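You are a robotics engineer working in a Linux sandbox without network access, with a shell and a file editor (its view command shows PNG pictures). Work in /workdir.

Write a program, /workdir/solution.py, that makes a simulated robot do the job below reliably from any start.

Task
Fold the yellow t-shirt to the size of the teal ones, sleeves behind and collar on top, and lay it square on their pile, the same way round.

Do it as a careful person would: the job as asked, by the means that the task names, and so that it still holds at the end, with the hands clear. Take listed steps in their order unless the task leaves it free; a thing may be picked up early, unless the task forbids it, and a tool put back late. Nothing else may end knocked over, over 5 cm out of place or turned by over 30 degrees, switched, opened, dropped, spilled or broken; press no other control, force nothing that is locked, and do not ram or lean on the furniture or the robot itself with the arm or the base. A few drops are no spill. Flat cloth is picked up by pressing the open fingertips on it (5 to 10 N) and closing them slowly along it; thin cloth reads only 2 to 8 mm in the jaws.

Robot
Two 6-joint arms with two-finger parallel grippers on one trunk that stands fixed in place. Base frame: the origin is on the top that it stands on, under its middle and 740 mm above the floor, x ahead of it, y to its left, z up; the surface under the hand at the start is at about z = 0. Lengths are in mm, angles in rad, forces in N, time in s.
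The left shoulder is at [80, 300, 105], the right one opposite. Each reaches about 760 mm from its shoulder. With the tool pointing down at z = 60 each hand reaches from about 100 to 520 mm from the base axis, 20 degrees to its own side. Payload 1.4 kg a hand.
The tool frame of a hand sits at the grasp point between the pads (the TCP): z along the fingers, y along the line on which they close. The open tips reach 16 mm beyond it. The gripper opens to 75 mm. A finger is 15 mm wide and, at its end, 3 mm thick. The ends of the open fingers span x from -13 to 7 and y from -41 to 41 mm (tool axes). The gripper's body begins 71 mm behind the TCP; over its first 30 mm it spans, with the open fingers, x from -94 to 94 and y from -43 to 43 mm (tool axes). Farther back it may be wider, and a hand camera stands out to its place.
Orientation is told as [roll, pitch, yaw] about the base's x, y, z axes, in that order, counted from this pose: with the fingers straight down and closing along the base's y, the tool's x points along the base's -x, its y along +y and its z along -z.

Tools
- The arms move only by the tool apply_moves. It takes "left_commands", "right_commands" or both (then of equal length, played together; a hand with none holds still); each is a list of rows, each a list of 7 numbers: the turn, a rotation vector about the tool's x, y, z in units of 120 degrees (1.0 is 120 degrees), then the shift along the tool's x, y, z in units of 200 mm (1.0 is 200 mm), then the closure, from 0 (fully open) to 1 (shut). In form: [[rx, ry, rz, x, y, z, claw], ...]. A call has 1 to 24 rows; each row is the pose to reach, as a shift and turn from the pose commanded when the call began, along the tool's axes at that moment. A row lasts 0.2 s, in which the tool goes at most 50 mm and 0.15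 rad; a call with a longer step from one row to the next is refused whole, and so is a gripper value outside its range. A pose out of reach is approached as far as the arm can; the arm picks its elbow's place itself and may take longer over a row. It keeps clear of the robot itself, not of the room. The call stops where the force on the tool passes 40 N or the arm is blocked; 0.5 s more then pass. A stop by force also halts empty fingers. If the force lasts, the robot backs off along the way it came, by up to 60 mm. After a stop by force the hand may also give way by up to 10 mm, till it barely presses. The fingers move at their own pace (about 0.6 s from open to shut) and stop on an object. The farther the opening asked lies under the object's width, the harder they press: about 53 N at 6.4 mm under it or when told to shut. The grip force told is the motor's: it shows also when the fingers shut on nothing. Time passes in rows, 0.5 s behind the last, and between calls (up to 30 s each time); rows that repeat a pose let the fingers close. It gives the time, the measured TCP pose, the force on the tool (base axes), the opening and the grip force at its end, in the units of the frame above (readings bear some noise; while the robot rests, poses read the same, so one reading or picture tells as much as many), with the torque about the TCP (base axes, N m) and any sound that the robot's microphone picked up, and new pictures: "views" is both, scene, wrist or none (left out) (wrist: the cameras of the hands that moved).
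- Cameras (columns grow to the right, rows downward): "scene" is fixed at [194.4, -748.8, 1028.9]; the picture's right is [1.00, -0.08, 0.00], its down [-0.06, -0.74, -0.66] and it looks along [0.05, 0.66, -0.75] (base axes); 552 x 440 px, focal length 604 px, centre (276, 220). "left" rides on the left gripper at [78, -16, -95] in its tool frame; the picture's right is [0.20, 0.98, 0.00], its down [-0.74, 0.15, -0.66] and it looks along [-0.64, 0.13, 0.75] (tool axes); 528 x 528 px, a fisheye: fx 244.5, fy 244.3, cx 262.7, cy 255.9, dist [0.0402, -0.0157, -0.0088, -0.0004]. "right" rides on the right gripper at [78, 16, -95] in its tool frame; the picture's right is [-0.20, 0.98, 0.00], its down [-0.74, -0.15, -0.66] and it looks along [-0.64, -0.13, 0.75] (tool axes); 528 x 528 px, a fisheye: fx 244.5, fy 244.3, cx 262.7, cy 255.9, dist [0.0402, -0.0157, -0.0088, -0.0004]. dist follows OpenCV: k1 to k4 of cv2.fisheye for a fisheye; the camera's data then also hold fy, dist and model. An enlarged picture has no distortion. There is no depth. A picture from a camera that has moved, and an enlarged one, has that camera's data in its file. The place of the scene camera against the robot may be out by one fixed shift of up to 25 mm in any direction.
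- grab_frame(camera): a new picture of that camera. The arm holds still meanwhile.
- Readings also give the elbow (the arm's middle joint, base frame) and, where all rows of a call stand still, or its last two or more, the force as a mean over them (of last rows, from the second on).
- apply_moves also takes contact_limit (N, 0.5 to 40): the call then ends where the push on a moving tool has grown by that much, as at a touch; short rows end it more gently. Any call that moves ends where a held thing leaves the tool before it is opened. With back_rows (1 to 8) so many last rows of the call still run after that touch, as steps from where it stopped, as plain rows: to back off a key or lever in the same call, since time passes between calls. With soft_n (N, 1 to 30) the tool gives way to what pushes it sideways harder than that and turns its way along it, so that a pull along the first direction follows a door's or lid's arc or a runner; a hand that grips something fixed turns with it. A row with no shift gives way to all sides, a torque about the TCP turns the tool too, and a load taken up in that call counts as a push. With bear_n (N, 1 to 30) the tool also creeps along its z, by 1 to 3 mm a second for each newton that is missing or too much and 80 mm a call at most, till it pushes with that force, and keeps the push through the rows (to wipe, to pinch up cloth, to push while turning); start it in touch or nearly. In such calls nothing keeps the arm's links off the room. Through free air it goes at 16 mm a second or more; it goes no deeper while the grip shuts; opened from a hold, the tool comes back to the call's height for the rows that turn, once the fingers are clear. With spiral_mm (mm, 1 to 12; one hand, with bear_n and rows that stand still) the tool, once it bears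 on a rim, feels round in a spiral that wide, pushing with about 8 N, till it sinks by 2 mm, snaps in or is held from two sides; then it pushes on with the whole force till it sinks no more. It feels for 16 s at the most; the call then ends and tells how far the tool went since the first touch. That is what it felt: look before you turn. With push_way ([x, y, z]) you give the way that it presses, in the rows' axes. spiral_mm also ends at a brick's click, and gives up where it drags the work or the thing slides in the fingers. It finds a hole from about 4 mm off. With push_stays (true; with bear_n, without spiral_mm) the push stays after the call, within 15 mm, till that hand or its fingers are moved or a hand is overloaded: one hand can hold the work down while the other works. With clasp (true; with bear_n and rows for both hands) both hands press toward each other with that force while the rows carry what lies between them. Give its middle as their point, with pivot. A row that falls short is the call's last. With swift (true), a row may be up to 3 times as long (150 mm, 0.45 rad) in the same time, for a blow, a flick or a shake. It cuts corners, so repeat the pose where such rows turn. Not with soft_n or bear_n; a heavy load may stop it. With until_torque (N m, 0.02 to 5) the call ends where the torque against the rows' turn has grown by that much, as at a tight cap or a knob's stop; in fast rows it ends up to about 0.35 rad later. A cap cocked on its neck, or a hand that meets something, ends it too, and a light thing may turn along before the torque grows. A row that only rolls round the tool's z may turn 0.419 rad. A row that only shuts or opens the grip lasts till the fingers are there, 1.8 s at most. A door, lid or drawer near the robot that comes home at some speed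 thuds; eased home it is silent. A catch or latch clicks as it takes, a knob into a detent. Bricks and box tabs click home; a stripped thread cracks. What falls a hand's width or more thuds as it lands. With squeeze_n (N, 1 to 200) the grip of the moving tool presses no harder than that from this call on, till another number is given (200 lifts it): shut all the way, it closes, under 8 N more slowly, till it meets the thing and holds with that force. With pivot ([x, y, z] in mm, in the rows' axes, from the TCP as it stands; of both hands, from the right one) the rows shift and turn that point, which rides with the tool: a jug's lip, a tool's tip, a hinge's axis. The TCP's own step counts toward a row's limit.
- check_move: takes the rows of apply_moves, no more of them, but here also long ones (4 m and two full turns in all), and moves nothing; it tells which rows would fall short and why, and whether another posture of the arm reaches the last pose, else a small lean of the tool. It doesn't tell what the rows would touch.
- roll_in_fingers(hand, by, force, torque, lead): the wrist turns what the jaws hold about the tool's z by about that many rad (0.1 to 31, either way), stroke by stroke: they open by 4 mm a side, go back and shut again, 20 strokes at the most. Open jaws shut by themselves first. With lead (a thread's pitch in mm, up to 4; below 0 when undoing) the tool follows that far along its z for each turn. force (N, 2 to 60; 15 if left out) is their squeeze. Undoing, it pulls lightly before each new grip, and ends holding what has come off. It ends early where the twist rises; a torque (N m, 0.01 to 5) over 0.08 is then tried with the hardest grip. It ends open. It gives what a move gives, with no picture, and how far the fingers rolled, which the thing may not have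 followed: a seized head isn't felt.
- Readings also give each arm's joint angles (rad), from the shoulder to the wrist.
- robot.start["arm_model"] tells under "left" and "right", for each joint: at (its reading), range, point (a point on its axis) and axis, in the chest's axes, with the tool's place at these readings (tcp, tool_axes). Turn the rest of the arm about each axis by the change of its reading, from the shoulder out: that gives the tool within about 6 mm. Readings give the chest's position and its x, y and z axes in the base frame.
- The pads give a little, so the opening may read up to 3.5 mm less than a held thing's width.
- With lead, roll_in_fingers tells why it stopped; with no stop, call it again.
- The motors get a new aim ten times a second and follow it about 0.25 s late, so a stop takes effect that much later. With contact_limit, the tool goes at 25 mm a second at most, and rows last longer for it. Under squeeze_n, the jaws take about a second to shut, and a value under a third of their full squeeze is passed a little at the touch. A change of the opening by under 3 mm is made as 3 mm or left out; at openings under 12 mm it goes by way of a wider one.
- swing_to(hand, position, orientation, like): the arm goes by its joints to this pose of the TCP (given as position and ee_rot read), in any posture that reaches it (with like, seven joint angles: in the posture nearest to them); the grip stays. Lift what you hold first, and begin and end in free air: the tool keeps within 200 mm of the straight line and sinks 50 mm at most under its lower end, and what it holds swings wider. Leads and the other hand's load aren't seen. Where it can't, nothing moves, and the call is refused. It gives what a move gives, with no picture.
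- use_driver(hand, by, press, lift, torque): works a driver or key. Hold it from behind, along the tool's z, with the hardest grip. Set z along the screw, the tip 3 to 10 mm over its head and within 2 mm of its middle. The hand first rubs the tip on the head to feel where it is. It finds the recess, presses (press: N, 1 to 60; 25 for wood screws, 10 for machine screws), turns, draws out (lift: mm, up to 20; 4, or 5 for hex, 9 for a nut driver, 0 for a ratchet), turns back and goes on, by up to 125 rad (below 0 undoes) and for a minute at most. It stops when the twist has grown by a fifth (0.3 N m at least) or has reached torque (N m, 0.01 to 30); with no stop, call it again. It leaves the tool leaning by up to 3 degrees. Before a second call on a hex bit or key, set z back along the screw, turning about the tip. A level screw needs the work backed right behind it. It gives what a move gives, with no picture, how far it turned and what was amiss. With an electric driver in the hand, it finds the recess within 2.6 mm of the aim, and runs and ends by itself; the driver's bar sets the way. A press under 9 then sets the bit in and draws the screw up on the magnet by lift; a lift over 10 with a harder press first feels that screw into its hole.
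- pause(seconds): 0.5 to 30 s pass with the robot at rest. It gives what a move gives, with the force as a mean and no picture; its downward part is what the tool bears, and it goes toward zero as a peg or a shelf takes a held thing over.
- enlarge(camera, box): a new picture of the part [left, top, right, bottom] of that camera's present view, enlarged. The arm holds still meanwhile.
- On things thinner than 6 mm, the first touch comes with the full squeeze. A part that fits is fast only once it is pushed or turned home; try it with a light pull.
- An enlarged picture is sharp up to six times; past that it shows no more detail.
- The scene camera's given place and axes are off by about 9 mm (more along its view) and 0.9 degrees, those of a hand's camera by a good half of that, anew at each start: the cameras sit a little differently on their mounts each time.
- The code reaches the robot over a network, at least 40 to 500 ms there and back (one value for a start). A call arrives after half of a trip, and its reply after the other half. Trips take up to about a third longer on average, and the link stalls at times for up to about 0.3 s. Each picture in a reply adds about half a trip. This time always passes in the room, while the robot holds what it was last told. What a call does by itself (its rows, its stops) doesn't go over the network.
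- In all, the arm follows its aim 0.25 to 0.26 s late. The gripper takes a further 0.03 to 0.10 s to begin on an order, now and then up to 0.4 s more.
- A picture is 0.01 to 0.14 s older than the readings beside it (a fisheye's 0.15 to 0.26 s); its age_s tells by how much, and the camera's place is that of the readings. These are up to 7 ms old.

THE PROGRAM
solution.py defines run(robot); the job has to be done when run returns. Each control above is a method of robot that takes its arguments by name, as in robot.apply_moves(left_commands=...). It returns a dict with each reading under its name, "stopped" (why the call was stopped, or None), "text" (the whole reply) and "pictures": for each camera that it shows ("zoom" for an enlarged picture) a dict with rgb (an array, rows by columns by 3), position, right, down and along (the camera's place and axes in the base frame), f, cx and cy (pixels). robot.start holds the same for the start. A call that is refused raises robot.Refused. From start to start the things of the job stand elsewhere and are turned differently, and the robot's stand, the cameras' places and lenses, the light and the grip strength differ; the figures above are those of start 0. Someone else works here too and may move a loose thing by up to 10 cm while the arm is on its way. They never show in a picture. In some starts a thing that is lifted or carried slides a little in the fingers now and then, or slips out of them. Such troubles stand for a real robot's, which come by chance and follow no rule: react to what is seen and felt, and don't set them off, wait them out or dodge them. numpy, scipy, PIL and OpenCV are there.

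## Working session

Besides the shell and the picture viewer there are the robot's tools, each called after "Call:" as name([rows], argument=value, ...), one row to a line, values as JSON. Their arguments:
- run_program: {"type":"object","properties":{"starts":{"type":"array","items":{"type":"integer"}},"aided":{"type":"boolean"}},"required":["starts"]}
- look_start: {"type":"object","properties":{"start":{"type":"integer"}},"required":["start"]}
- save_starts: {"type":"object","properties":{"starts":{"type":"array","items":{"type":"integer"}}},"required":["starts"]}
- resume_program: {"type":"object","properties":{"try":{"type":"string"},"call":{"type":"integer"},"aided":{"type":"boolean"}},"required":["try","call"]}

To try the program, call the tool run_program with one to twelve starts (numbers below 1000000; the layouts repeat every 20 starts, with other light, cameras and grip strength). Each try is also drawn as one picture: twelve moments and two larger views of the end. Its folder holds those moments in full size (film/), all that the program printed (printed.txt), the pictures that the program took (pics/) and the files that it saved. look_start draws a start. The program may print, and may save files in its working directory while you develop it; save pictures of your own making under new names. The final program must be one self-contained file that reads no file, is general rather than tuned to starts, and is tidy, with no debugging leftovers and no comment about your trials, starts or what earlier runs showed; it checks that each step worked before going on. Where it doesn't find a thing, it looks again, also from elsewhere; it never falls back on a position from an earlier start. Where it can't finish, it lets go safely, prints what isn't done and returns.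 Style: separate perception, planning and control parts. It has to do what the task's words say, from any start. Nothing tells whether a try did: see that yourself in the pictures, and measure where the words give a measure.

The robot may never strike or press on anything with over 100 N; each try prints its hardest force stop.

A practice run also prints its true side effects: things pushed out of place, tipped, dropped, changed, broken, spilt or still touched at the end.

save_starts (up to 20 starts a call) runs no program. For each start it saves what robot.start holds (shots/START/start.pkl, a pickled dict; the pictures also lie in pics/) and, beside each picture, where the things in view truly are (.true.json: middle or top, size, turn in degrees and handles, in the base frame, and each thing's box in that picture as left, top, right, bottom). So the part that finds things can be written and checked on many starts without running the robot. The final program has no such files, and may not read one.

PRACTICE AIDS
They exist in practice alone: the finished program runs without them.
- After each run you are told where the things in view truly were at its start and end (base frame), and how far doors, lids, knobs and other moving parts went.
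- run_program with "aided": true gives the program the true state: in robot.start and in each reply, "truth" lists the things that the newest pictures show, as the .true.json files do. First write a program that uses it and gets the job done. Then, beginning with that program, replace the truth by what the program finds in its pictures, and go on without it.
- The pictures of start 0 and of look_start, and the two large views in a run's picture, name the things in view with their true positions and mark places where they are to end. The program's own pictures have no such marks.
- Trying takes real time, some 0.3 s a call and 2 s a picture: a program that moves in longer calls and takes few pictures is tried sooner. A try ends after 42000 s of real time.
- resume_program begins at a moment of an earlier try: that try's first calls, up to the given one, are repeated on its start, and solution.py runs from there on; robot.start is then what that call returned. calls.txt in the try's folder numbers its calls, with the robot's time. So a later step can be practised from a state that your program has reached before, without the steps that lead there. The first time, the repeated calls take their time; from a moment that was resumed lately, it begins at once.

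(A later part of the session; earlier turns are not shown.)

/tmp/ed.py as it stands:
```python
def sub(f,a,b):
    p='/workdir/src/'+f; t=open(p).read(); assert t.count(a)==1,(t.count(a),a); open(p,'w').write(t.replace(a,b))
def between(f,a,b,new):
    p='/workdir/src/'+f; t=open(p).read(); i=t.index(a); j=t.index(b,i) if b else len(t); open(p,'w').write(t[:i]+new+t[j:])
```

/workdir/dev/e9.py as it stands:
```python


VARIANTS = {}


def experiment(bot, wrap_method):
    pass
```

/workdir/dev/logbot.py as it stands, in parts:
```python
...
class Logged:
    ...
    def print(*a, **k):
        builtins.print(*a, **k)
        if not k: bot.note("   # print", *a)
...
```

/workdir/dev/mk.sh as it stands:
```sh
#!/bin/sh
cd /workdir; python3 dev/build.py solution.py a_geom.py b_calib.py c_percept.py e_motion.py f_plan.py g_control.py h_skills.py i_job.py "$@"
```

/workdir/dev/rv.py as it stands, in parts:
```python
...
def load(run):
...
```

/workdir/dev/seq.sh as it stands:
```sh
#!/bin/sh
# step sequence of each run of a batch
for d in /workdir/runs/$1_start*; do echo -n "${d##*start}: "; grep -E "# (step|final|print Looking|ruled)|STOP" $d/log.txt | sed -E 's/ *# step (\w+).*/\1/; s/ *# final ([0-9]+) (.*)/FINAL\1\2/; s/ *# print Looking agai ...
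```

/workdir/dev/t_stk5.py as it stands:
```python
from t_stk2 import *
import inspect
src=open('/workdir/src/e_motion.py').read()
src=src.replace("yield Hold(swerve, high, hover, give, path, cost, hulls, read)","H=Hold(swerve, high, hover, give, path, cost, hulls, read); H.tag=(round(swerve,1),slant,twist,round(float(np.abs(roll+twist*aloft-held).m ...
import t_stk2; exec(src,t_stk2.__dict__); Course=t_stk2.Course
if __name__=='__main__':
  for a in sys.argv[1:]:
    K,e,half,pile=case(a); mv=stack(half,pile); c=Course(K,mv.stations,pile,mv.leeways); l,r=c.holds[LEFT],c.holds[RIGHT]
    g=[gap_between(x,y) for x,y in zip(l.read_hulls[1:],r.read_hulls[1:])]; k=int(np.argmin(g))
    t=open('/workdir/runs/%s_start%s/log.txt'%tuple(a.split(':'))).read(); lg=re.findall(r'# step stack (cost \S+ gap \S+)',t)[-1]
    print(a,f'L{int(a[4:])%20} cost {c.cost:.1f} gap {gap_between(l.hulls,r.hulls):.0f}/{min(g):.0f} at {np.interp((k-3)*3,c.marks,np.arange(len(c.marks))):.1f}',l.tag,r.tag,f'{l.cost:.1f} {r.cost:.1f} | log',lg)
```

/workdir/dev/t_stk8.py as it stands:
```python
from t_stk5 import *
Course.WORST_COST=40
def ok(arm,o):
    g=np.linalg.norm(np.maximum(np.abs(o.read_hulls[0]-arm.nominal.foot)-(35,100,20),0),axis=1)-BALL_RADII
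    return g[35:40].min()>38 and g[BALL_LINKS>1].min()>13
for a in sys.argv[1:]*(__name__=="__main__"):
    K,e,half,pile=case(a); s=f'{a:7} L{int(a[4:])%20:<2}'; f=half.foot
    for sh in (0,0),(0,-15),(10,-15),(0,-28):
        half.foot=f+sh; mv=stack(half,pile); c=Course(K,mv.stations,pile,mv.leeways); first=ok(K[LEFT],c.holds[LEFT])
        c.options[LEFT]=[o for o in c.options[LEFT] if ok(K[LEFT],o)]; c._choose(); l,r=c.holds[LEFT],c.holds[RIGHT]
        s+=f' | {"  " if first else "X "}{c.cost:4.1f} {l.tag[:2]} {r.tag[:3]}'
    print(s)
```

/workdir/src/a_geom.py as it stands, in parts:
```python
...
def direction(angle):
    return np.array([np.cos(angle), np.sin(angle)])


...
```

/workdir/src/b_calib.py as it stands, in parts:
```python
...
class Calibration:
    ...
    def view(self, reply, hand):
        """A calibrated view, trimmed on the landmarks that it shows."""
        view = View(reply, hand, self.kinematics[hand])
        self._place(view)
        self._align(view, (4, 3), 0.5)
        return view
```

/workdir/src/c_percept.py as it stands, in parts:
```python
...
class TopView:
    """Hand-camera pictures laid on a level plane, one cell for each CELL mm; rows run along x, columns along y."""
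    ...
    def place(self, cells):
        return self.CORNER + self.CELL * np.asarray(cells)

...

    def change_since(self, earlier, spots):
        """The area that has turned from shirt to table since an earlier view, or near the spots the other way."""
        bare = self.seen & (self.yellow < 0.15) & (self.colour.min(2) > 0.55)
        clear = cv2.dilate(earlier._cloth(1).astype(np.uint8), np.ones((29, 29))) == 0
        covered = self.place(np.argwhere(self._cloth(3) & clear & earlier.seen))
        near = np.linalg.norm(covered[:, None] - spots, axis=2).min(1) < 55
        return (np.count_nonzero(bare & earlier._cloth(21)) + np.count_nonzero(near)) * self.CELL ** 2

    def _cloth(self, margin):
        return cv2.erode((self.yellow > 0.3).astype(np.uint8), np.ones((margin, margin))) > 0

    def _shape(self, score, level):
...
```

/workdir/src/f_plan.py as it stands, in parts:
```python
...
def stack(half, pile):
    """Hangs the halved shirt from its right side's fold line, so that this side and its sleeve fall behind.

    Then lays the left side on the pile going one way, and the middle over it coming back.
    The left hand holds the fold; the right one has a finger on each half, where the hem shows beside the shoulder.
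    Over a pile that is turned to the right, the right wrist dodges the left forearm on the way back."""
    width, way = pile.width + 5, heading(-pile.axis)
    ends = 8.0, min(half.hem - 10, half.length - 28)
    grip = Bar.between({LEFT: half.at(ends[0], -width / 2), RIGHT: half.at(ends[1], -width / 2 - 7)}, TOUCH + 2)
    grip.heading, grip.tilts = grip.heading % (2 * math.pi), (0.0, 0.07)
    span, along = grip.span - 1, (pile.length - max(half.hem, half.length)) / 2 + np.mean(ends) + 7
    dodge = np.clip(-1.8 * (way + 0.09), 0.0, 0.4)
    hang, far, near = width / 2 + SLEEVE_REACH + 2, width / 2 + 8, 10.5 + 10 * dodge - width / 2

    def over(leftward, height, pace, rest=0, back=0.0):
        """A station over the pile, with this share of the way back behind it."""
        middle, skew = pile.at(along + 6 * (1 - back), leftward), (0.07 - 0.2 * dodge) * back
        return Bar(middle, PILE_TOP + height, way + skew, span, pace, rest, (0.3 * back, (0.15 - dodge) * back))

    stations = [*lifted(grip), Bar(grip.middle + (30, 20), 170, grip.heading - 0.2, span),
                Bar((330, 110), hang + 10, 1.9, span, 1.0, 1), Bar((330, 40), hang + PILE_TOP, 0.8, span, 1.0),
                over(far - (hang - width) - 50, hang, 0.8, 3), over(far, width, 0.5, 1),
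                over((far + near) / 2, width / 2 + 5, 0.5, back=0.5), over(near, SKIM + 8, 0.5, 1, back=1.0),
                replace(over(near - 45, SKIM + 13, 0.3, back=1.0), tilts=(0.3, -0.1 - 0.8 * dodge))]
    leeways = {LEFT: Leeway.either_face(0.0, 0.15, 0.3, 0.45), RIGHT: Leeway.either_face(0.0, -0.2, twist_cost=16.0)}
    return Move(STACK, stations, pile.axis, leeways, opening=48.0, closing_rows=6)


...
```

View /tmp/v.png

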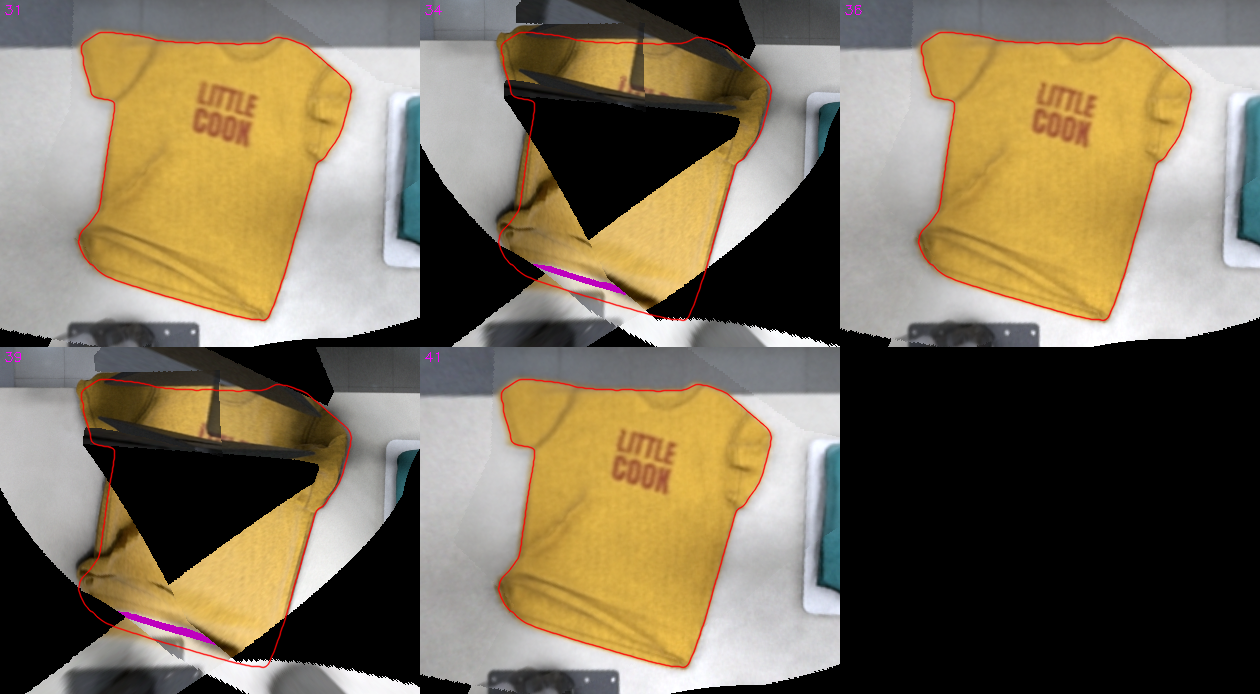

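```bash
cd /workdir; awk '/# step stack/{c++} c==1' runs/020_start221/log.txt | head -22 | cut -c1-230; cat dev/t_stk3.py | head -30; cd dev; python3 t_stk3.py 020 | tail -16
```

```text
   # step stack cost 3.3 gap 25/32 l [213. 120.] swerve 0.30 r [383.  58.] swerve -0.00
51 apply_moves rows 8 t=193.6 real 8/2491 | l [206.0, 122.2, 61.1] F[0.4, 0.2, 0.5] w47.7 g0.0 | r [385.7, 54.2, 64.3] F[-0.2, 0.3, 0.1] w48.0 g0.0   
   # at l tip [213. 118.  50.] err [ 0. -2.  1.] w 47.7 r tip [383.  59.  51.] err [0. 1. 2.] w 48.0
52 apply_moves rows 18 t=198.9 real 191/2684 | l [206.5, 116.7, 16.6] F[0.4, -0.8, 6.3] w2.4 g16.8 | r [383.0, 52.6, 19.5] F[1.4, 1.4, 8.5] w6.3 g25.6   
   # at l tip [213. 113.   6.] err [ 15. -21.  15.] w 2.4 r tip [382.  57.   7.] err [11.  8. 27.] w 6.3
53 apply_moves rows 15 t=202.9 real 152/2835 | l [292.0, 202.3, 329.0] F[-0.8, -1.5, -2.4] w2.4 g17.0 | r [364.8, 14.7, 322.2] F[-1.5, 0.3, -2.1] w4.5 g56.2   
   # at l tip [299. 193. 321.] err [-1. -3. -1.] w 2.4 r tip [358.  30. 317.] err [-1.  5. -5.] w 4.5
54 apply_moves rows 16 t=207.0 real 129/2964 | l [416.5, -64.5, 365.4] F[-0.4, -0.4, 1.1] w2.4 g16.8 | r [240.2, -110.2, 363.0] F[2.3, -1.8, -3.2] w4.5 g56.0   
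   # at l tip [414. -81. 362.] err [-8. -4. -1.] w 2.4 r tip [244. -94. 360.] err [ 1. -1. -3.] w 4.5
55 apply_moves rows 11 t=210.1 real 67/3032 | l [441.3, -247.0, 226.6] F[-2.0, 2.0, 0.5] w2.4 g16.6 | r [256.1, -280.8, 234.4] F[1.8, -0.2, 1.2] w4.5 g56.4   
   # at l tip [ 434. -263.  229.] err [-5. -0.  2.] w 2.4 r tip [ 263. -277.  227.] err [4. 1. 0.] w 4.5
56 apply_moves rows 11 t=213.1 real 71/3103 | l [431.1, -71.7, 80.0] F[-3.2, 0.4, -0.3] w2.4 g16.3 | r [248.5, -116.3, 80.8] F[0.6, -1.4, 0.7] w4.5 g56.2   
   # at l tip [424. -85.  70.] err [-5. -2.  3.] w 2.4 r tip [ 252. -111.   69.] err [1. 1. 3.] w 4.5
57 apply_moves rows 15 t=221.9 real 156/3259 | l [444.7, 101.0, 300.4] F[-11.6, -0.2, -9.9] w18.3 g0.1 | r [323.9, -92.8, 301.1] F[-2.4, -1.8, -6.0] w18.3 g0.1   
58 apply_moves rows 14 t=225.5 real 11/3270 | l [363.2, 261.1, 516.2] F[1.0, -0.3, 0.6] w0.0 g42.7 | r [350.3, -212.2, 517.6] F[-1.0, 0.0, -3.5] w0.0 g42.9   
   # at l tip [375. 259. 514.] err [ 2. -3. -1.] w 0.0 r tip [ 359. -210.  523.] err [-1.  1.  1.] w 0.0
   # final 58 ['it is not square']
   # print Folding the shirt again, as it is not square
59 apply_moves rows 10 t=234.0 real 18/3294 | l [267.0, -89.1, 210.8] F[-6.7, 12.5, -10.5] w36.0 g0.0 | r [279.1, -248.3, 204.3] F[0.9, 0.0, 2.3] w36.0 g0.1   
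   # at l tip [ 266. -101.  198.] err [-2. -3.  3.] w 36.0 r tip [ 280. -242.  195.] err [-1.  0.  0.] w 36.0
60 check_move rows 22 t=None real 2/3296   every row is in reach
   # step unfold cost 1.3 gap 36/38 l [268. -98.] swerve 0.30 r [ 280. -242.] swerve 0.00
# table over all stacks: pile pose, hands' yaw against the bar at the end, packet's offsets
from rv import *
import re
ev=lambda s:eval(s,{**globals(),'array':np.array})
rows=[]
for d in sorted(glob.glob('/workdir/runs/01[6-9]_start*'))+sorted(glob.glob('/workdir/runs/02*_start*')):
    r=os.path.basename(d)
    if not os.path.exists(d+'/log.txt'): continue
    t=open(d+'/log.txt').read(); R=None
    for m in re.finditer(r'# step stack.*?\n(.*?)# final (\d+)',t,re.S):
        body=m.group(1)
        if '# step' in body or 'Looking' in body: continue
        if R is None: R,K,C=load(r)
        k=int(m.group(2)); pile=ev(re.findall(r'# pile (Oblong\(.*\))',t[:m.start()])[-1]); half=ev(re.findall(r'(Half\(.*\))',t[:m.start()])[-1])
        top=TopView([C.view(R[max(j for j in R if j<=k)],RIGHT)],65)
        if top.shirt is None: continue
        P=pile.measure(top.shirt.points); N=pile.measure(pile.foot+top.shirt.normals)
        fold=[np.percentile(P[(N[:,0]<-.6)&(P[:,1]*s>35),0],30) if ((N[:,0]<-.6)&(P[:,1]*s>35)).any() else np.nan for s in (1,-1)]
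        sides=[[np.median(P[(N[:,1]*s>.7)&(abs(P[:,0]-a)<30),1])*s-pile.width/2 for a in (45,160)] for s in (1,-1)]
        pr=pile.measure(top.print_middle(pile.axis))
        ats=re.findall(r'# at l tip \[(.*?)\] err \[(.*?)\] w \S+ r tip \[(.*?)\] err \[(.*?)\]',body); ats=np.array([[np.array(x.split(),float) for x in a] for a in ats])
        n=int(r.split('start')[1]); sw=re.search(r'cost (\S+).*swerve (\S+).*swerve (\S+)',m.group(0)).groups()
        rel=ats[-2]; 
        rows.append((math.degrees(heading(-pile.axis)),f'{r[:3]}:{n:<3} L{n%20:<2} h{math.degrees(heading(-pile.axis)):4.0f} c{pile.at(pile.length/2).round()} {sw[0]} {sw[1]:>5} hem {half.hem-half.length:3.0f} | fold far/near {fold[0]:4.0f} {fold[1]:4.0f} far {np.round(sides[0])} near {np.round(sides[1])} print {pr[0]+160-pile.length:3.0f} {pr[1]:3.0f} | err L {np.round(pile.measure(pile.foot+rel[1][:2]))} {rel[1][2]:.0f} R {np.round(pile.measure(pile.foot+rel[3][:2]))} {rel[3][2]:.0f}'))
for _,s in sorted(rows): print(s)
016:80  L0  h   1 c[ 308. -191.] 1.4  0.00 hem  13 | fold far/near   -4   -2 far [-19.  -4.] near [ 1. 11.] print  -6  -8 | err L [3. 8.] 4 R [-2. -1.] 0
019:100 L0  h   1 c[ 307. -191.] 2.8  0.30 hem  -8 | fold far/near    3    7 far [10.  9.] near [ 1. 11.] print   6   2 | err L [2. 7.] 8 R [-2.  0.] 3
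019:97  L17 h   1 c[ 332. -177.] 1.7  0.30 hem -11 | fold far/near    6    7 far [4. 5.] near [ 5. 19.] print   8  -4 | err L [4. 3.] 5 R [-3. -1.] 5
020:220 L0  h   1 c[ 307. -191.] 1.4  0.30 hem  11 | fold far/near  -13   -0 far [ 3. -3.] near [ 6. 13.] print  -8  -2 | err L [3. 3.] 5 R [-2.  1.] 2
020:237 L17 h   1 c[ 332. -177.] 1.2  0.30 hem   1 | fold far/near   -2    5 far [-2. -2.] near [-1.  9.] print  -1   3 | err L [4. 5.] 5 R [-3.  0.] 1
016:78  L18 h   2 c[ 317. -175.] 1.4  0.30 hem   6 | fold far/near  -13   -3 far [-2. -6.] near [-2.  6.] print  -9   4 | err L [3. 8.] 5 R [-2.  2.] 2
016:83  L3  h   2 c[ 307. -178.] 3.3  0.30 hem  -1 | fold far/near   -6    4 far [4. 1.] near [4. 3.] print  -1   1 | err L [4. 6.] 5 R [-1.  2.] 1
019:98  L18 h   2 c[ 317. -176.] 1.2  0.30 hem   3 | fold far/near    5    4 far [-3. -5.] near [ 1. 23.] print   8  -1 | err L [3. 6.] 4 R [-3. -1.] 3
020:238 L18 h   2 c[ 317. -176.] 1.4  0.30 hem   7 | fold far/near   -3    0 far [6. 7.] near [-3.  7.] print  -2   4 | err L [1. 7.] 6 R [-2.  2.] 0
016:81  L1  h   5 c[ 344. -174.] 7.3  0.30 hem  -2 | fold far/near    2    8 far [ 0. -1.] near [ 2. 11.] print  -2  -2 | err L [3. 4.] 2 R [-1. -2.] 4
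020:221 L1  h   5 c[ 344. -175.] 1.3  0.15 hem   2 | fold far/near   -2    6 far [1. 4.] near [1. 9.] print   2   4 | err L [3. 6.] 5 R [-1.  1.] 1
020:221 L1  h   5 c[ 344. -175.] 3.3  0.30 hem  -9 | fold far/near   20    9 far [-14.  -6.] near [-1. 12.] print  15   3 | err L [5. 2.] 3 R [-1. -1.] 3
016:74  L14 h  10 c[ 315. -175.] 1.6  0.30 hem   5 | fold far/near   -8   -1 far [ 1. -4.] near [-4.  1.] print  -0   3 | err L [3. 9.] 5 R [-4. -1.] 3
017:85  L5  h  13 c[ 335. -180.] 5.2  0.30 hem  -5 | fold far/near    3    5 far [-1.  4.] near [ 3. 10.] print   9  -5 | err L [1. 6.] 4 R [-0. -2.] 3
018:105 L5  h  13 c[ 334. -180.] 1.1  0.30 hem  -7 | fold far/near   -2    3 far [-2. -4.] near [0. 7.] print   7   0 | err L [3. 7.] 5 R [-3. -1.] 4
016:79  L19 h  18 c[ 331. -182.] 2.0  0.30 hem  -2 | fold far/near   -3    2 far [5. 2.] near [-2.  5.] print   2  14 | err L [1. 7.] 4 R [-3. -1.] 2
```

```bash
cd /workdir/dev; python3 t_stk3.py 020 | grep -E "^020" | cut -c1-170
```

```text
020:230 L10 h -13 c[ 302. -190.] 3.8  0.15 hem   7 | fold far/near   -5   -1 far [ -5. -11.] near [-4.  6.] print   2   2 | err L [3. 5.] 4 R [-2.  1.] 2
020:250 L10 h -13 c[ 301. -190.] 3.6  0.15 hem   6 | fold far/near    3    4 far [ 1. -2.] near [-4. 14.] print   5   6 | err L [4. 7.] 8 R [-2.  1.] 3
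020:231 L11 h -12 c[ 288. -181.] 2.8  0.30 hem   6 | fold far/near    3    3 far [-2. -5.] near [-6. 11.] print   4  11 | err L [2. 4.] 3 R [-1.  2.] 2
020:232 L12 h  -8 c[ 324. -184.] 2.7 -0.00 hem  10 | fold far/near   -1   -2 far [-8. -7.] near [ 2. 15.] print  -2  -3 | err L [6. 4.] 5 R [-3.  1.] 3
020:224 L4  h  -7 c[ 334. -178.] 1.7  0.00 hem   3 | fold far/near  -10   -3 far [-0. -0.] near [3. 9.] print -10  -4 | err L [6. 8.] 6 R [-3.  4.] 4
020:228 L8  h  -3 c[ 312. -189.] 1.9  0.00 hem   4 | fold far/near  -16   -4 far [-8. -8.] near [6. 9.] print -10  -8 | err L [5. 6.] 6 R [-2.  2.] 2
020:222 L2  h  -3 c[ 334. -183.] 1.6  0.15 hem  -5 | fold far/near   -6    2 far [-2.  4.] near [0. 1.] print  -0  -2 | err L [4. 4.] 5 R [-0.  3.] 2
020:226 L6  h  -1 c[ 309. -184.] 2.2  0.30 hem   1 | fold far/near   -3    5 far [-1. -1.] near [6. 5.] print   1  -6 | err L [1. 5.] 8 R [-1.  3.] 2
020:220 L0  h   1 c[ 307. -191.] 1.4  0.30 hem  11 | fold far/near  -13   -0 far [ 3. -3.] near [ 6. 13.] print  -8  -2 | err L [3. 3.] 5 R [-2.  1.] 2
020:237 L17 h   1 c[ 332. -177.] 1.2  0.30 hem   1 | fold far/near   -2    5 far [-2. -2.] near [-1.  9.] print  -1   3 | err L [4. 5.] 5 R [-3.  0.] 1
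020:238 L18 h   2 c[ 317. -176.] 1.4  0.30 hem   7 | fold far/near   -3    0 far [6. 7.] near [-3.  7.] print  -2   4 | err L [1. 7.] 6 R [-2.  2.] 0
020:221 L1  h   5 c[ 344. -175.] 1.3  0.15 hem   2 | fold far/near   -2    6 far [1. 4.] near [1. 9.] print   2   4 | err L [3. 6.] 5 R [-1.  1.] 1
020:221 L1  h   5 c[ 344. -175.] 3.3  0.30 hem  -9 | fold far/near   20    9 far [-14.  -6.] near [-1. 12.] print  15   3 | err L [5. 2.] 3 R [-1. -1.] 3
```

```bash
cd /workdir/dev; cat t_stk10.py; (time python3 t_stk10.py) 2>&1 | tail -40
```

```text
from t_stk5 import *
from t_stk8 import ok
rng=np.random.default_rng(0)
for a in '016:72 016:74 016:81 016:82 017:85 017:88 018:107 018:108 019:102 018:106 019:127 019:171 019:210'.split():
    K,e,half,pile=case(a); s=f'{a:7} L{int(a[4:])%20:<2}'; half.foot=half.foot+(0,-20)
    for hd,c in (None,None),(-19,(340,-174)),(-19,(285,-196)),(20,(345,-196)),(20,(285,-172)):
        if hd: ax=-direction(math.radians(hd)); pile=Oblong(np.array(c)-106*ax,ax,212,170)
        mv=stack(half,pile); c=Course(K,mv.stations,pile,mv.leeways); first=ok(K[LEFT],c.holds[LEFT])
        c.options[LEFT]=[o for o in c.options[LEFT] if ok(K[LEFT],o)]; c._choose(); l,r=c.holds[LEFT],c.holds[RIGHT]
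        s+=f' | {"  " if first else "X "}{c.cost:4.1f} {l.swerve%math.pi:.2f} {r.tag[1:3]} {gap_between(l.hulls,r.hulls):.0f}'
    print(s)
016:72  L12 | X  2.9 0.15 (0.6, 0.0) 27 |    7.7 0.15 (0.6, -0.5) 29 |    7.8 0.30 (0.3, 0.0) 16 |    1.0 0.00 (0.6, 0.0) 37 |    1.4 0.00 (0.3, 0.0) 37
016:74  L14 |    1.2 0.30 (0.3, 0.0) 39 |    2.6 0.45 (0.6, 0.0) 29 |   11.1 0.30 (0.3, 0.0) 19 |    1.4 0.30 (0.3, 0.0) 48 |    3.0 0.45 (0.3, 0.0) 47
016:81  L1  | X  7.2 0.30 (0.3, 0.0) 14 |    3.3 0.15 (0.6, 0.0) 27 |   10.7 0.15 (0.3, 0.0) 16 | X  2.1 0.15 (0.3, 0.0) 27 | X  2.4 0.15 (0.3, 0.0) 27
016:82  L2  |    1.5 0.15 (0.6, 0.0) 34 |    4.9 0.30 (0.6, 0.0) 22 |    6.6 0.30 (0.3, 0.0) 18 | X  1.1 0.15 (0.3, 0.0) 34 | X  1.2 0.15 (0.3, 0.0) 34
017:85  L5  |    1.1 0.15 (0.3, 0.0) 35 |    2.2 0.45 (0.6, 0.0) 32 |    9.9 0.45 (0.3, 0.0) 22 |    1.0 0.15 (0.3, 0.0) 45 |    2.1 0.15 (0.3, 0.0) 49
017:88  L8  | X  2.5 0.15 (0.6, 0.0) 27 |    3.9 0.15 (0.6, 0.0) 27 |    7.0 0.15 (0.3, 0.0) 16 | X  5.6 0.15 (0.3, 0.0) 27 | X  2.1 0.15 (0.3, 0.0) 27
018:107 L7  | X  2.2 0.30 (0.6, 0.0) 28 |    3.1 0.15 (0.6, 0.0) 28 |    7.2 0.45 (0.3, 0.0) 19 |    1.0 0.15 (0.3, 0.0) 40 | X  1.4 0.15 (0.3, 0.0) 40
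018:108 L8  |    1.4 0.15 (0.6, 0.0) 36 |    3.3 0.15 (0.6, 0.0) 28 |    6.5 0.15 (0.3, 0.0) 20 | X  4.9 0.15 (0.3, 0.0) 36 |    1.0 0.15 (0.3, 0.0) 36
019:102 L2  |    1.4 0.15 (0.6, 0.0) 37 |    4.9 0.45 (0.6, 0.0) 23 |    5.5 0.15 (0.3, 0.0) 19 |    1.0 0.15 (0.3, 0.0) 37 | X  2.5 0.15 (0.3, 0.0) 37
018:106 L6  | X  1.4 0.30 (0.6, 0.0) 43 |    3.0 0.30 (0.6, 0.0) 27 |   11.3 0.45 (0.3, 0.0) 11 | X  1.3 0.30 (0.3, 0.0) 36 | X  1.8 0.30 (0.3, 0.0) 42
019:127 L7  |    1.6 0.15 (0.6, 0.0) 42 |    2.4 0.30 (0.6, 0.0) 30 |    7.7 0.45 (0.3, 0.0) 20 |    1.0 0.15 (0.3, 0.0) 42 |    1.6 0.15 (0.3, 0.0) 42
019:171 L11 |    3.3 0.30 (0.3, 0.0) 24 |    2.8 0.45 (0.6, 0.0) 28 |    7.5 0.30 (0.3, 0.0) 17 |    1.1 0.30 (0.3, 0.0) 46 |    1.3 0.15 (0.3, 0.0) 44
019:210 L10 |    3.7 0.15 (0.3, 0.0) 23 |    2.8 0.45 (0.6, 0.0) 30 |   12.7 0.45 (0.3, 0.0) 19 |    1.4 0.45 (0.3, 0.0) 43 | X  2.9 0.15 (0.3, 0.0) 55

real	3m48.751s
user	3m12.608s
sys	0m21.602s
```

```bash
cd /workdir; cat > /tmp/e2.py <<'EOF'
exec(open('/tmp/ed.py').read())
sub('f_plan.py','width / 2 + 8, 10.5 + 10 * dodge - width / 2','width / 2 + 10, 13 + 10 * dodge - width / 2')
sub('f_plan.py','(0.07 - 0.2 * dodge) * back','0.085 * back')
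between('c_percept.py','    def change_since(self, earlier, spots):','    def _cloth(self, margin):','''    def change_since(self, earlier, spots):
        """The area round the spots that has turned from shirt to table since an earlier view, or the other way."""
        def area(cells, reach):
            distances = np.linalg.norm(self.place(np.argwhere(cells))[:, None] - spots, axis=2).min(1)
            return np.count_nonzero(distances < reach) * self.CELL ** 2

        bare = self.seen & (self.yellow < 0.15) & (self.colour.min(2) > 0.55)
        clear = cv2.dilate(earlier._cloth(1).astype(np.uint8), np.ones((29, 29))) == 0
        return area(bare & earlier._cloth(21), 280) + area(self._cloth(3) & clear & earlier.seen, 55)

''')
EOF
python3 /tmp/e2.py; grep -n "dodge" src/f_plan.py; sed -n '/def change_since/,/def _shape/p' src/c_percept.py; cd dev; (timeout 500 python3 t_stk10.py) 2>&1 | tail -14
```

```text
132:    Over a pile that is turned to the right, the right wrist dodges the left forearm on the way back."""
138:    dodge = np.clip(-1.8 * (way + 0.09), 0.0, 0.4)
139:    hang, far, near = width / 2 + SLEEVE_REACH + 2, width / 2 + 10, 13 + 10 * dodge - width / 2
144:        return Bar(middle, PILE_TOP + height, way + skew, span, pace, rest, (0.3 * back, (0.15 - dodge) * back))
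150:                replace(over(near - 45, SKIM + 13, 0.3, back=1.0), tilts=(0.3, -0.1 - 0.8 * dodge))]
    def change_since(self, earlier, spots):
        """The area round the spots that has turned from shirt to table since an earlier view, or the other way."""
        def area(cells, reach):
            distances = np.linalg.norm(self.place(np.argwhere(cells))[:, None] - spots, axis=2).min(1)
            return np.count_nonzero(distances < reach) * self.CELL ** 2

        bare = self.seen & (self.yellow < 0.15) & (self.colour.min(2) > 0.55)
        clear = cv2.dilate(earlier._cloth(1).astype(np.uint8), np.ones((29, 29))) == 0
        return area(bare & earlier._cloth(21), 280) + area(self._cloth(3) & clear & earlier.seen, 55)

    def _cloth(self, margin):
        return cv2.erode((self.yellow > 0.3).astype(np.uint8), np.ones((margin, margin))) > 0

    def _shape(self, score, level):
016:72  L12 | X  5.2 0.15 (0.6, 0.0) 27 |    7.4 0.15 (0.6, -0.5) 29 |    5.3 0.15 (0.3, 0.0) 27 |    1.0 0.00 (0.6, 0.0) 37 |    0.9 0.00 (0.3, 0.0) 37
016:74  L14 |    1.4 0.45 (0.3, 0.0) 36 |    2.3 0.45 (0.6, 0.0) 30 |   10.0 0.30 (0.3, 0.0) 24 | X  1.9 0.45 (0.3, 0.0) 46 |    3.3 0.15 (0.3, 0.0) 46
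016:81  L1  | X  2.8 0.15 (0.6, 0.0) 27 |    3.1 0.15 (0.6, 0.0) 27 |    9.0 0.15 (0.3, 0.0) 20 | X  6.4 0.15 (0.3, 0.0) 27 | X  2.6 0.15 (0.3, 0.0) 27
016:82  L2  |    1.5 0.15 (0.6, 0.0) 34 |    3.8 0.15 (0.6, 0.0) 31 |    5.3 0.15 (0.3, 0.0) 25 | X  1.1 0.15 (0.3, 0.0) 34 | X  4.1 0.30 (0.3, 0.0) 22
017:85  L5  |    1.1 0.15 (0.3, 0.0) 35 |    1.9 0.45 (0.6, 0.0) 33 |    9.4 0.30 (0.3, 0.0) 25 |    1.0 0.15 (0.3, 0.0) 45 |    2.5 0.15 (0.3, 0.0) 49
017:88  L8  | X  2.5 0.15 (0.3, 0.0) 27 |    3.0 0.15 (0.6, 0.0) 27 |    5.0 0.15 (0.3, 0.0) 22 | X  2.2 0.15 (0.3, 0.0) 27 | X  2.2 0.15 (0.3, 0.0) 27
018:107 L7  |    1.3 0.15 (0.6, 0.0) 40 |    2.6 0.15 (0.6, 0.0) 29 | X  7.3 0.15 (0.3, 0.0) 20 |    2.6 0.30 (0.3, 0.0) 28 | X  1.5 0.15 (0.3, 0.0) 40
018:108 L8  |    1.3 0.15 (0.6, 0.0) 36 |    2.9 0.15 (0.6, 0.0) 28 |    6.6 0.30 (0.3, 0.0) 21 |    1.0 0.15 (0.3, 0.0) 36 |    1.0 0.15 (0.3, 0.0) 36
019:102 L2  | X  2.0 0.15 (0.6, 0.0) 37 |    4.4 0.30 (0.6, 0.0) 26 |    3.9 0.30 (0.3, 0.0) 24 |    1.5 0.15 (0.3, 0.0) 37 | X  2.9 0.30 (0.3, 0.0) 26
018:106 L6  | X  1.4 0.30 (0.6, 0.0) 43 |    3.1 0.30 (0.6, 0.0) 27 |    9.1 0.45 (0.3, 0.0) 18 |    1.3 0.30 (0.3, 0.0) 43 | X  3.3 0.45 (0.3, 0.0) 40
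019:127 L7  |    1.3 0.15 (0.6, 0.0) 42 |    2.4 0.15 (0.6, 0.0) 31 | X  7.7 0.15 (0.3, 0.0) 21 |    1.0 0.15 (0.3, 0.0) 42 |    1.8 0.15 (0.3, 0.0) 42
019:171 L11 |    2.3 0.30 (0.3, 0.0) 28 |    2.7 0.45 (0.6, 0.0) 28 |    6.4 0.30 (0.3, 0.0) 20 | X  1.9 0.45 (0.3, 0.0) 41 |    1.6 0.15 (0.3, 0.0) 44
019:210 L10 |    3.0 0.45 (0.3, 0.0) 26 |    2.3 0.30 (0.6, 0.0) 30 |   12.3 0.30 (0.3, 0.0) 21 | X  1.7 0.30 (0.3, 0.0) 42 | X  3.5 0.15 (0.3, 0.0) 55
```

```bash
cd /workdir/dev; cat > t_mv2.py <<'EOF'
from rv import *
import re,copy
from collections import defaultdict
res=defaultdict(list)
for d in sorted(glob.glob('/workdir/runs/020_start*'))[:8]:
    r=os.path.basename(d); R,K,C=load(r); t=open(d+'/log.txt').read()
    for m in re.finditer(r'# overview (\d+).*\n(?:(?!   # overview).*\n)*?   # step (\w+).* l \[(.*?)\].* r \[(.*?)\].*\n(\d+) ',t):
        k,kind,j=int(m.group(1)),m.group(2),int(m.group(5))
        if j not in R or k not in R: continue
        spots=np.array([m.group(3).split(),m.group(4).split()],float)
        first=k==14
        top=TopView([C.view(R[k],h) for h in HANDS],0.0 if first else 3.0,strict=first); now=TopView([C.view(R[j],h) for h in HANDS],top.z)
        res[kind,0].append(now.change_since(top,spots))
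        for dist in 30,60,100:
            for a in np.arange(8)*math.pi/4:
                s=np.round(direction(a)*dist/1.5).astype(int); e=copy.copy(top); e.yellow=np.roll(top.yellow,s,(0,1))
                res[kind,dist].append(now.change_since(e,spots+s*1.5*0))
for (kind,dist),v in sorted(res.items()):
    v=np.array(v); print(kind,dist,len(v),'flagged %.2f'%np.mean(v>400),'max %.0f'%v.max() if not dist else '')
EOF
timeout 550 python3 t_mv2.py; ./mk.sh dev/logbot.py dev/e9.py
```

```text
flatten 0 11 flagged 0.00 max 0
flatten 30 88 flagged 0.76 
flatten 60 88 flagged 1.00 
flatten 100 88 flagged 1.00 
halve 0 9 flagged 0.00 max 11
halve 30 72 flagged 0.89 
halve 60 72 flagged 1.00 
halve 100 72 flagged 1.00 
spread 0 13 flagged 0.00 max 9
spread 30 104 flagged 0.57 
spread 60 104 flagged 1.00 
spread 100 104 flagged 1.00 
stack 0 9 flagged 0.00 max 0
stack 30 72 flagged 0.74 
stack 60 72 flagged 1.00 
stack 100 72 flagged 1.00 
turn 0 3 flagged 0.00 max 0
turn 30 24 flagged 0.83 
turn 60 24 flagged 1.00 
turn 100 24 flagged 1.00 
```

Call:
run_program(starts=[223,225,227,229,233,234,235,236,239,251,252,270])

```text
start 223: the program ran to its end; ended at 208 s after 59 calls; force stops 0; side effects: none; picture: runs/021_start223/film.png
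truly, at the start (base frame, mm): yellow t-shirt middle [261.0, 213.0, 32.0], its own corners (two of the hem, then the upper outer ends) [[265.0, 134.0, 1.0], [257.0, 206.0, 1.0], [359.0, 262.0, 1.0], [184.0, 158.0, 1.0]], the middle of its top edge [283.0, 297.0, 5.0], 20% lying open; folded teal t-shirt middle [308.0, -176.0, 40.0], turned 92.0 degrees; folded teal t-shirt middle [298.0, -181.0, 19.0], turned 90.0 degrees; white board middle [303.0, -181.0, 5.0], turned 91.0 degrees
truly, at the end (base frame, mm): yellow t-shirt middle [313.0, -172.0, 64.0], its own corners (two of the hem, then the upper outer ends) [[221.0, -157.0, 52.0], [211.0, -125.0, 52.0], [283.0, -188.0, 60.0], [302.0, -123.0, 51.0]], the middle of its top edge [209.0, -175.0, 60.0], 26% lying open
Done.
sim 59 calls, real 3455

start 225: the program ran to its end; ended at 182 s after 51 calls; force stops 0; side effects: none; picture: runs/021_start225/film.png
truly, at the start (base frame, mm): yellow t-shirt middle [279.0, 207.0, 32.0], its own corners (two of the hem, then the upper outer ends) [[275.0, 286.0, 1.0], [283.0, 214.0, 1.0], [181.0, 158.0, 1.0], [356.0, 262.0, 1.0]], the middle of its top edge [257.0, 123.0, 5.0], 20% lying open; folded teal t-shirt middle [334.0, -180.0, 40.0], turned 103.0 degrees; folded teal t-shirt middle [324.0, -192.0, 19.0], turned 101.0 degrees; white board middle [330.0, -185.0, 5.0], turned 102.0 degrees
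truly, at the end (base frame, mm): yellow t-shirt middle [343.0, -179.0, 65.0], its own corners (two of the hem, then the upper outer ends) [[250.0, -188.0, 52.0], [219.0, -166.0, 55.0], [340.0, -184.0, 73.0], [345.0, -147.0, 58.0]], the middle of its top edge [241.0, -204.0, 61.0], 26% lying open
Done.
sim 51 calls, real 3032

start 227: the program ran to its end; ended at 178 s after 51 calls; force stops 0; side effects: none; picture: runs/021_start227/film.png
truly, at the start (base frame, mm): yellow t-shirt middle [279.0, 207.0, 32.0], its own corners (two of the hem, then the upper outer ends) [[275.0, 286.0, 1.0], [283.0, 214.0, 1.0], [181.0, 158.0, 1.0], [356.0, 262.0, 1.0]], the middle of its top edge [257.0, 123.0, 5.0], 20% lying open; folded teal t-shirt middle [318.0, -194.0, 40.0], turned 86.0 degrees; folded teal t-shirt middle [308.0, -193.0, 19.0], turned 83.0 degrees; white board middle [312.0, -198.0, 5.0], turned 85.0 degrees
truly, at the end (base frame, mm): yellow t-shirt middle [327.0, -197.0, 64.0], its own corners (two of the hem, then the upper outer ends) [[228.0, -180.0, 52.0], [228.0, -166.0, 52.0], [309.0, -203.0, 64.0], [333.0, -154.0, 53.0]], the middle of its top edge [219.0, -198.0, 63.0], 27% lying open
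Done.
sim 51 calls, real 2925

start 229: the program ran to its end; ended at 194 s after 51 calls; force stops 0; side effects: none; picture: runs/021_start229/film.png
truly, at the start (base frame, mm): yellow t-shirt middle [279.0, 207.0, 32.0], its own corners (two of the hem, then the upper outer ends) [[275.0, 286.0, 1.0], [283.0, 214.0, 1.0], [181.0, 158.0, 1.0], [356.0, 262.0, 1.0]], the middle of its top edge [257.0, 123.0, 5.0], 20% lying open; folded teal t-shirt middle [319.0, -181.0, 40.0], turned 83.0 degrees; folded teal t-shirt middle [309.0, -177.0, 19.0], turned 80.0 degrees; white board middle [314.0, -185.0, 5.0], turned 82.0 degrees
truly, at the end (base frame, mm): yellow t-shirt middle [320.0, -181.0, 64.0], its own corners (two of the hem, then the upper outer ends) [[223.0, -154.0, 52.0], [220.0, -148.0, 52.0], [306.0, -218.0, 65.0], [309.0, -145.0, 51.0]], the middle of its top edge [218.0, -162.0, 62.0], 25% lying open
Done.
sim 51 calls, real 3069

start 233: the program ran to its end; ended at 223 s after 60 calls; force stops 0; side effects: none; picture: runs/021_start233/film.png
truly, at the start (base frame, mm): yellow t-shirt middle [261.0, 213.0, 32.0], its own corners (two of the hem, then the upper outer ends) [[265.0, 134.0, 1.0], [257.0, 206.0, 1.0], [359.0, 262.0, 1.0], [184.0, 158.0, 1.0]], the middle of its top edge [283.0, 297.0, 5.0], 20% lying open; folded teal t-shirt middle [289.0, -183.0, 40.0], turned 86.0 degrees; folded teal t-shirt middle [279.0, -182.0, 19.0], turned 83.0 degrees; white board middle [283.0, -187.0, 5.0], turned 84.0 degrees
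truly, at the end (base frame, mm): yellow t-shirt middle [295.0, -185.0, 66.0], its own corners (two of the hem, then the upper outer ends) [[212.0, -138.0, 52.0], [201.0, -160.0, 55.0], [271.0, -213.0, 73.0], [294.0, -119.0, 58.0]], the middle of its top edge [181.0, -181.0, 55.0], 26% lying open
Done.
sim 60 calls, real 3380

start 234: the program ran to its end; ended at 174 s after 51 calls; force stops 0; side effects: none; picture: runs/021_start234/film.png
truly, at the start (base frame, mm): yellow t-shirt middle [279.0, 207.0, 32.0], its own corners (two of the hem, then the upper outer ends) [[275.0, 286.0, 1.0], [283.0, 214.0, 1.0], [181.0, 158.0, 1.0], [356.0, 262.0, 1.0]], the middle of its top edge [257.0, 123.0, 5.0], 20% lying open; folded teal t-shirt middle [314.0, -173.0, 40.0], turned 100.0 degrees; folded teal t-shirt middle [304.0, -185.0, 19.0], turned 98.0 degrees; white board middle [310.0, -179.0, 5.0], turned 99.0 degrees
truly, at the end (base frame, mm): yellow t-shirt middle [325.0, -168.0, 63.0], its own corners (two of the hem, then the upper outer ends) [[229.0, -152.0, 52.0], [209.0, -155.0, 53.0], [308.0, -204.0, 62.0], [311.0, -99.0, 52.0]], the middle of its top edge [220.0, -192.0, 61.0], 26% lying open
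Done.
sim 51 calls, real 2897

start 235: the program ran to its end; ended at 204 s after 60 calls; force stops 0; side effects: none; picture: runs/021_start235/film.png
truly, at the start (base frame, mm): yellow t-shirt middle [261.0, 213.0, 32.0], its own corners (two of the hem, then the upper outer ends) [[265.0, 134.0, 1.0], [257.0, 206.0, 1.0], [359.0, 262.0, 1.0], [184.0, 158.0, 1.0]], the middle of its top edge [283.0, 297.0, 5.0], 20% lying open; folded teal t-shirt middle [306.0, -192.0, 40.0], turned 86.0 degrees; folded teal t-shirt middle [296.0, -191.0, 19.0], turned 83.0 degrees; white board middle [301.0, -196.0, 5.0], turned 85.0 degrees
truly, at the end (base frame, mm): yellow t-shirt middle [311.0, -193.0, 63.0], its own corners (two of the hem, then the upper outer ends) [[209.0, -175.0, 52.0], [211.0, -136.0, 52.0], [284.0, -203.0, 68.0], [313.0, -155.0, 51.0]], the middle of its top edge [205.0, -188.0, 67.0], 27% lying open
Done.
sim 60 calls, real 3341

start 236: the program ran to its end; ended at 179 s after 51 calls; force stops 0; side effects: none; picture: runs/021_start236/film.png
truly, at the start (base frame, mm): yellow t-shirt middle [279.0, 207.0, 32.0], its own corners (two of the hem, then the upper outer ends) [[275.0, 286.0, 1.0], [283.0, 214.0, 1.0], [181.0, 158.0, 1.0], [356.0, 262.0, 1.0]], the middle of its top edge [257.0, 123.0, 5.0], 20% lying open; folded teal t-shirt middle [323.0, -175.0, 40.0], turned 89.0 degrees; folded teal t-shirt middle [313.0, -177.0, 19.0], turned 87.0 degrees; white board middle [318.0, -180.0, 5.0], turned 88.0 degrees
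truly, at the end (base frame, mm): yellow t-shirt middle [329.0, -176.0, 64.0], its own corners (two of the hem, then the upper outer ends) [[232.0, -156.0, 52.0], [235.0, -146.0, 54.0], [311.0, -204.0, 70.0], [322.0, -152.0, 57.0]], the middle of its top edge [226.0, -170.0, 63.0], 27% lying open
Done.
sim 51 calls, real 3030

start 239: the program ran to its end; ended at 198 s after 60 calls; force stops 0; side effects: none; picture: runs/021_start239/film.png
truly, at the start (base frame, mm): yellow t-shirt middle [261.0, 213.0, 32.0], its own corners (two of the hem, then the upper outer ends) [[265.0, 134.0, 1.0], [257.0, 206.0, 1.0], [359.0, 262.0, 1.0], [184.0, 158.0, 1.0]], the middle of its top edge [283.0, 297.0, 5.0], 20% lying open; folded teal t-shirt middle [332.0, -181.0, 40.0], turned 108.0 degrees; folded teal t-shirt middle [323.0, -192.0, 19.0], turned 105.0 degrees; white board middle [328.0, -187.0, 5.0], turned 107.0 degrees
truly, at the end (base frame, mm): yellow t-shirt middle [334.0, -180.0, 65.0], its own corners (two of the hem, then the upper outer ends) [[240.0, -186.0, 52.0], [212.0, -182.0, 51.0], [337.0, -221.0, 66.0], [304.0, -166.0, 58.0]], the middle of its top edge [233.0, -204.0, 62.0], 26% lying open
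Done.
sim 60 calls, real 3368

start 251: the program ran to its end; ended at 190 s after 51 calls; force stops 0; side effects: none; picture: runs/021_start251/film.png
truly, at the start (base frame, mm): yellow t-shirt middle [279.0, 207.0, 32.0], its own corners (two of the hem, then the upper outer ends) [[275.0, 286.0, 1.0], [283.0, 214.0, 1.0], [181.0, 158.0, 1.0], [356.0, 262.0, 1.0]], the middle of its top edge [257.0, 123.0, 5.0], 20% lying open; folded teal t-shirt middle [289.0, -180.0, 40.0], turned 79.0 degrees; folded teal t-shirt middle [279.0, -178.0, 19.0], turned 76.0 degrees; white board middle [283.0, -183.0, 5.0], turned 77.0 degrees
truly, at the end (base frame, mm): yellow t-shirt middle [298.0, -182.0, 64.0], its own corners (two of the hem, then the upper outer ends) [[200.0, -155.0, 52.0], [190.0, -133.0, 52.0], [281.0, -206.0, 70.0], [306.0, -145.0, 57.0]], the middle of its top edge [194.0, -159.0, 68.0], 27% lying open
Done.
sim 51 calls, real 3118

start 252: the program ran to its end; ended at 188 s after 51 calls; force stops 0; side effects: none; picture: runs/021_start252/film.png
truly, at the start (base frame, mm): yellow t-shirt middle [279.0, 207.0, 32.0], its own corners (two of the hem, then the upper outer ends) [[275.0, 286.0, 1.0], [283.0, 214.0, 1.0], [181.0, 158.0, 1.0], [356.0, 262.0, 1.0]], the middle of its top edge [257.0, 123.0, 5.0], 20% lying open; folded teal t-shirt middle [326.0, -183.0, 40.0], turned 82.0 degrees; folded teal t-shirt middle [317.0, -180.0, 19.0], turned 79.0 degrees; white board middle [321.0, -187.0, 5.0], turned 81.0 degrees
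truly, at the end (base frame, mm): yellow t-shirt middle [329.0, -179.0, 64.0], its own corners (two of the hem, then the upper outer ends) [[227.0, -165.0, 58.0], [247.0, -113.0, 52.0], [312.0, -170.0, 75.0], [332.0, -158.0, 58.0]], the middle of its top edge [231.0, -160.0, 70.0], 27% lying open
Done.
sim 51 calls, real 3071

start 270: the program ran to its end; ended at 188 s after 51 calls; force stops 0; side effects: none; picture: runs/021_start270/film.png
truly, at the start (base frame, mm): yellow t-shirt middle [279.0, 207.0, 32.0], its own corners (two of the hem, then the upper outer ends) [[275.0, 286.0, 1.0], [283.0, 214.0, 1.0], [181.0, 158.0, 1.0], [356.0, 262.0, 1.0]], the middle of its top edge [257.0, 123.0, 5.0], 20% lying open; folded teal t-shirt middle [301.0, -189.0, 40.0], turned 77.0 degrees; folded teal t-shirt middle [291.0, -188.0, 19.0], turned 74.0 degrees; white board middle [295.0, -192.0, 5.0], turned 75.0 degrees
truly, at the end (base frame, mm): yellow t-shirt middle [318.0, -190.0, 63.0], its own corners (two of the hem, then the upper outer ends) [[224.0, -151.0, 52.0], [206.0, -124.0, 52.0], [311.0, -201.0, 70.0], [350.0, -138.0, 51.0]], the middle of its top edge [215.0, -174.0, 62.0], 27% lying open
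Done.
sim 51 calls, real 3153
```

```bash
cd /workdir/dev; ./seq.sh 021 | grep .; python3 t_all.py 021; python3 t_fin.py 021 223 225 227 229 233 234 235 236 239 251 252 270 > /dev/null
```

```text
223: sp tu fl ha ST FINAL58[] 
225: sp fl ha ST FINAL50[] 
227: sp fl ha ST FINAL50[] 
229: sp fl ha ST FINAL50[] 
233: sp tu fl ha ST FINAL59[] 
234: sp fl ha ST FINAL50[] 
235: sp tu fl ha ST FINAL59[] 
236: sp fl ha ST FINAL50[] 
239: sp tu fl ha ST FINAL59[] 
251: sp fl ha ST FINAL50[] 
252: sp fl ha ST FINAL50[] 
270: sp fl ha ST FINAL50[] 
21:223 L3 |  -3   2   1  10 |   2   4   2  21 |  -1  11 |   7  22 |   2   1 |  13  -1  97   4 
21:225 L5 |  -2   4   4  -1 |  -1   7   6   5 |   2   3 |   6  10 |  -7  -3 |   9  -0  98   6 
21:227 L7 |  -3   4   7  -2 |   0   7   9   3 |   1   6 |   7  11 |  -0   7 |   5   1  97  -5 
21:229 L9 |   5  -5  -1   2 |  10  -4   0  10 |   0   0 |   6  10 |  -2  -8 |  15  -4  99   5 
21:233 L13|   5  -0  -1  -2 |  13   5   2   4 |   5  -3 |  18   5 |   2  10 |  15  -3  96  -1 
21:234 L14|   0   6  -5   2 |   1   8  -3  10 |   6  -3 |   9   7 |  -5   3 |   6  -3  99  -0 
21:235 L15|   2  -2   8   3 |   9   2   9  10 |  -0  11 |  11  19 |  -2   2 |   7  -3  98   0 
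21:236 L16|   2   0   1   4 |   5   4   3   7 |   3   5 |   9  10 |  -7  -5 |   2  -2  97   3 
21:239 L19|   0  -1   1   3 |   2   4   4  10 |  -1   4 |   6  14 |  -5  -9 |  17   0  97   5 
21:251 L11|   6  -0   2   2 |   8   1   3   8 |   6   4 |   9  11 | -10  -4 |   5  -2  98   5 
21:252 L12|  -4   1   1  12 |   5   4   3  21 |  -3  13 |   9  23 |  -6  -4 |  12  -4  98  10 
21:270 L10|   3   6  -2   4 |   4  13   2   9 |   9   3 |  17  11 | -17  11 |   3  -3  97  13 
edges(collar,fold,far,near) | max | size l,w | box l,w | collar | gap angle fill hem
[ 1.1  1.2  1.3  3.1  4.8  4.6  3.2  9.6  2.3  4.4  9.4 12.8 -4.8  0.1  9.1 -2.1 97.7  3.9]
[3.3 3.2 3.4 4.  4.2 3.9 3.4 5.5 3.4 4.8 3.9 5.5 5.2 6.5 4.7 1.6 0.7 4.6]
```

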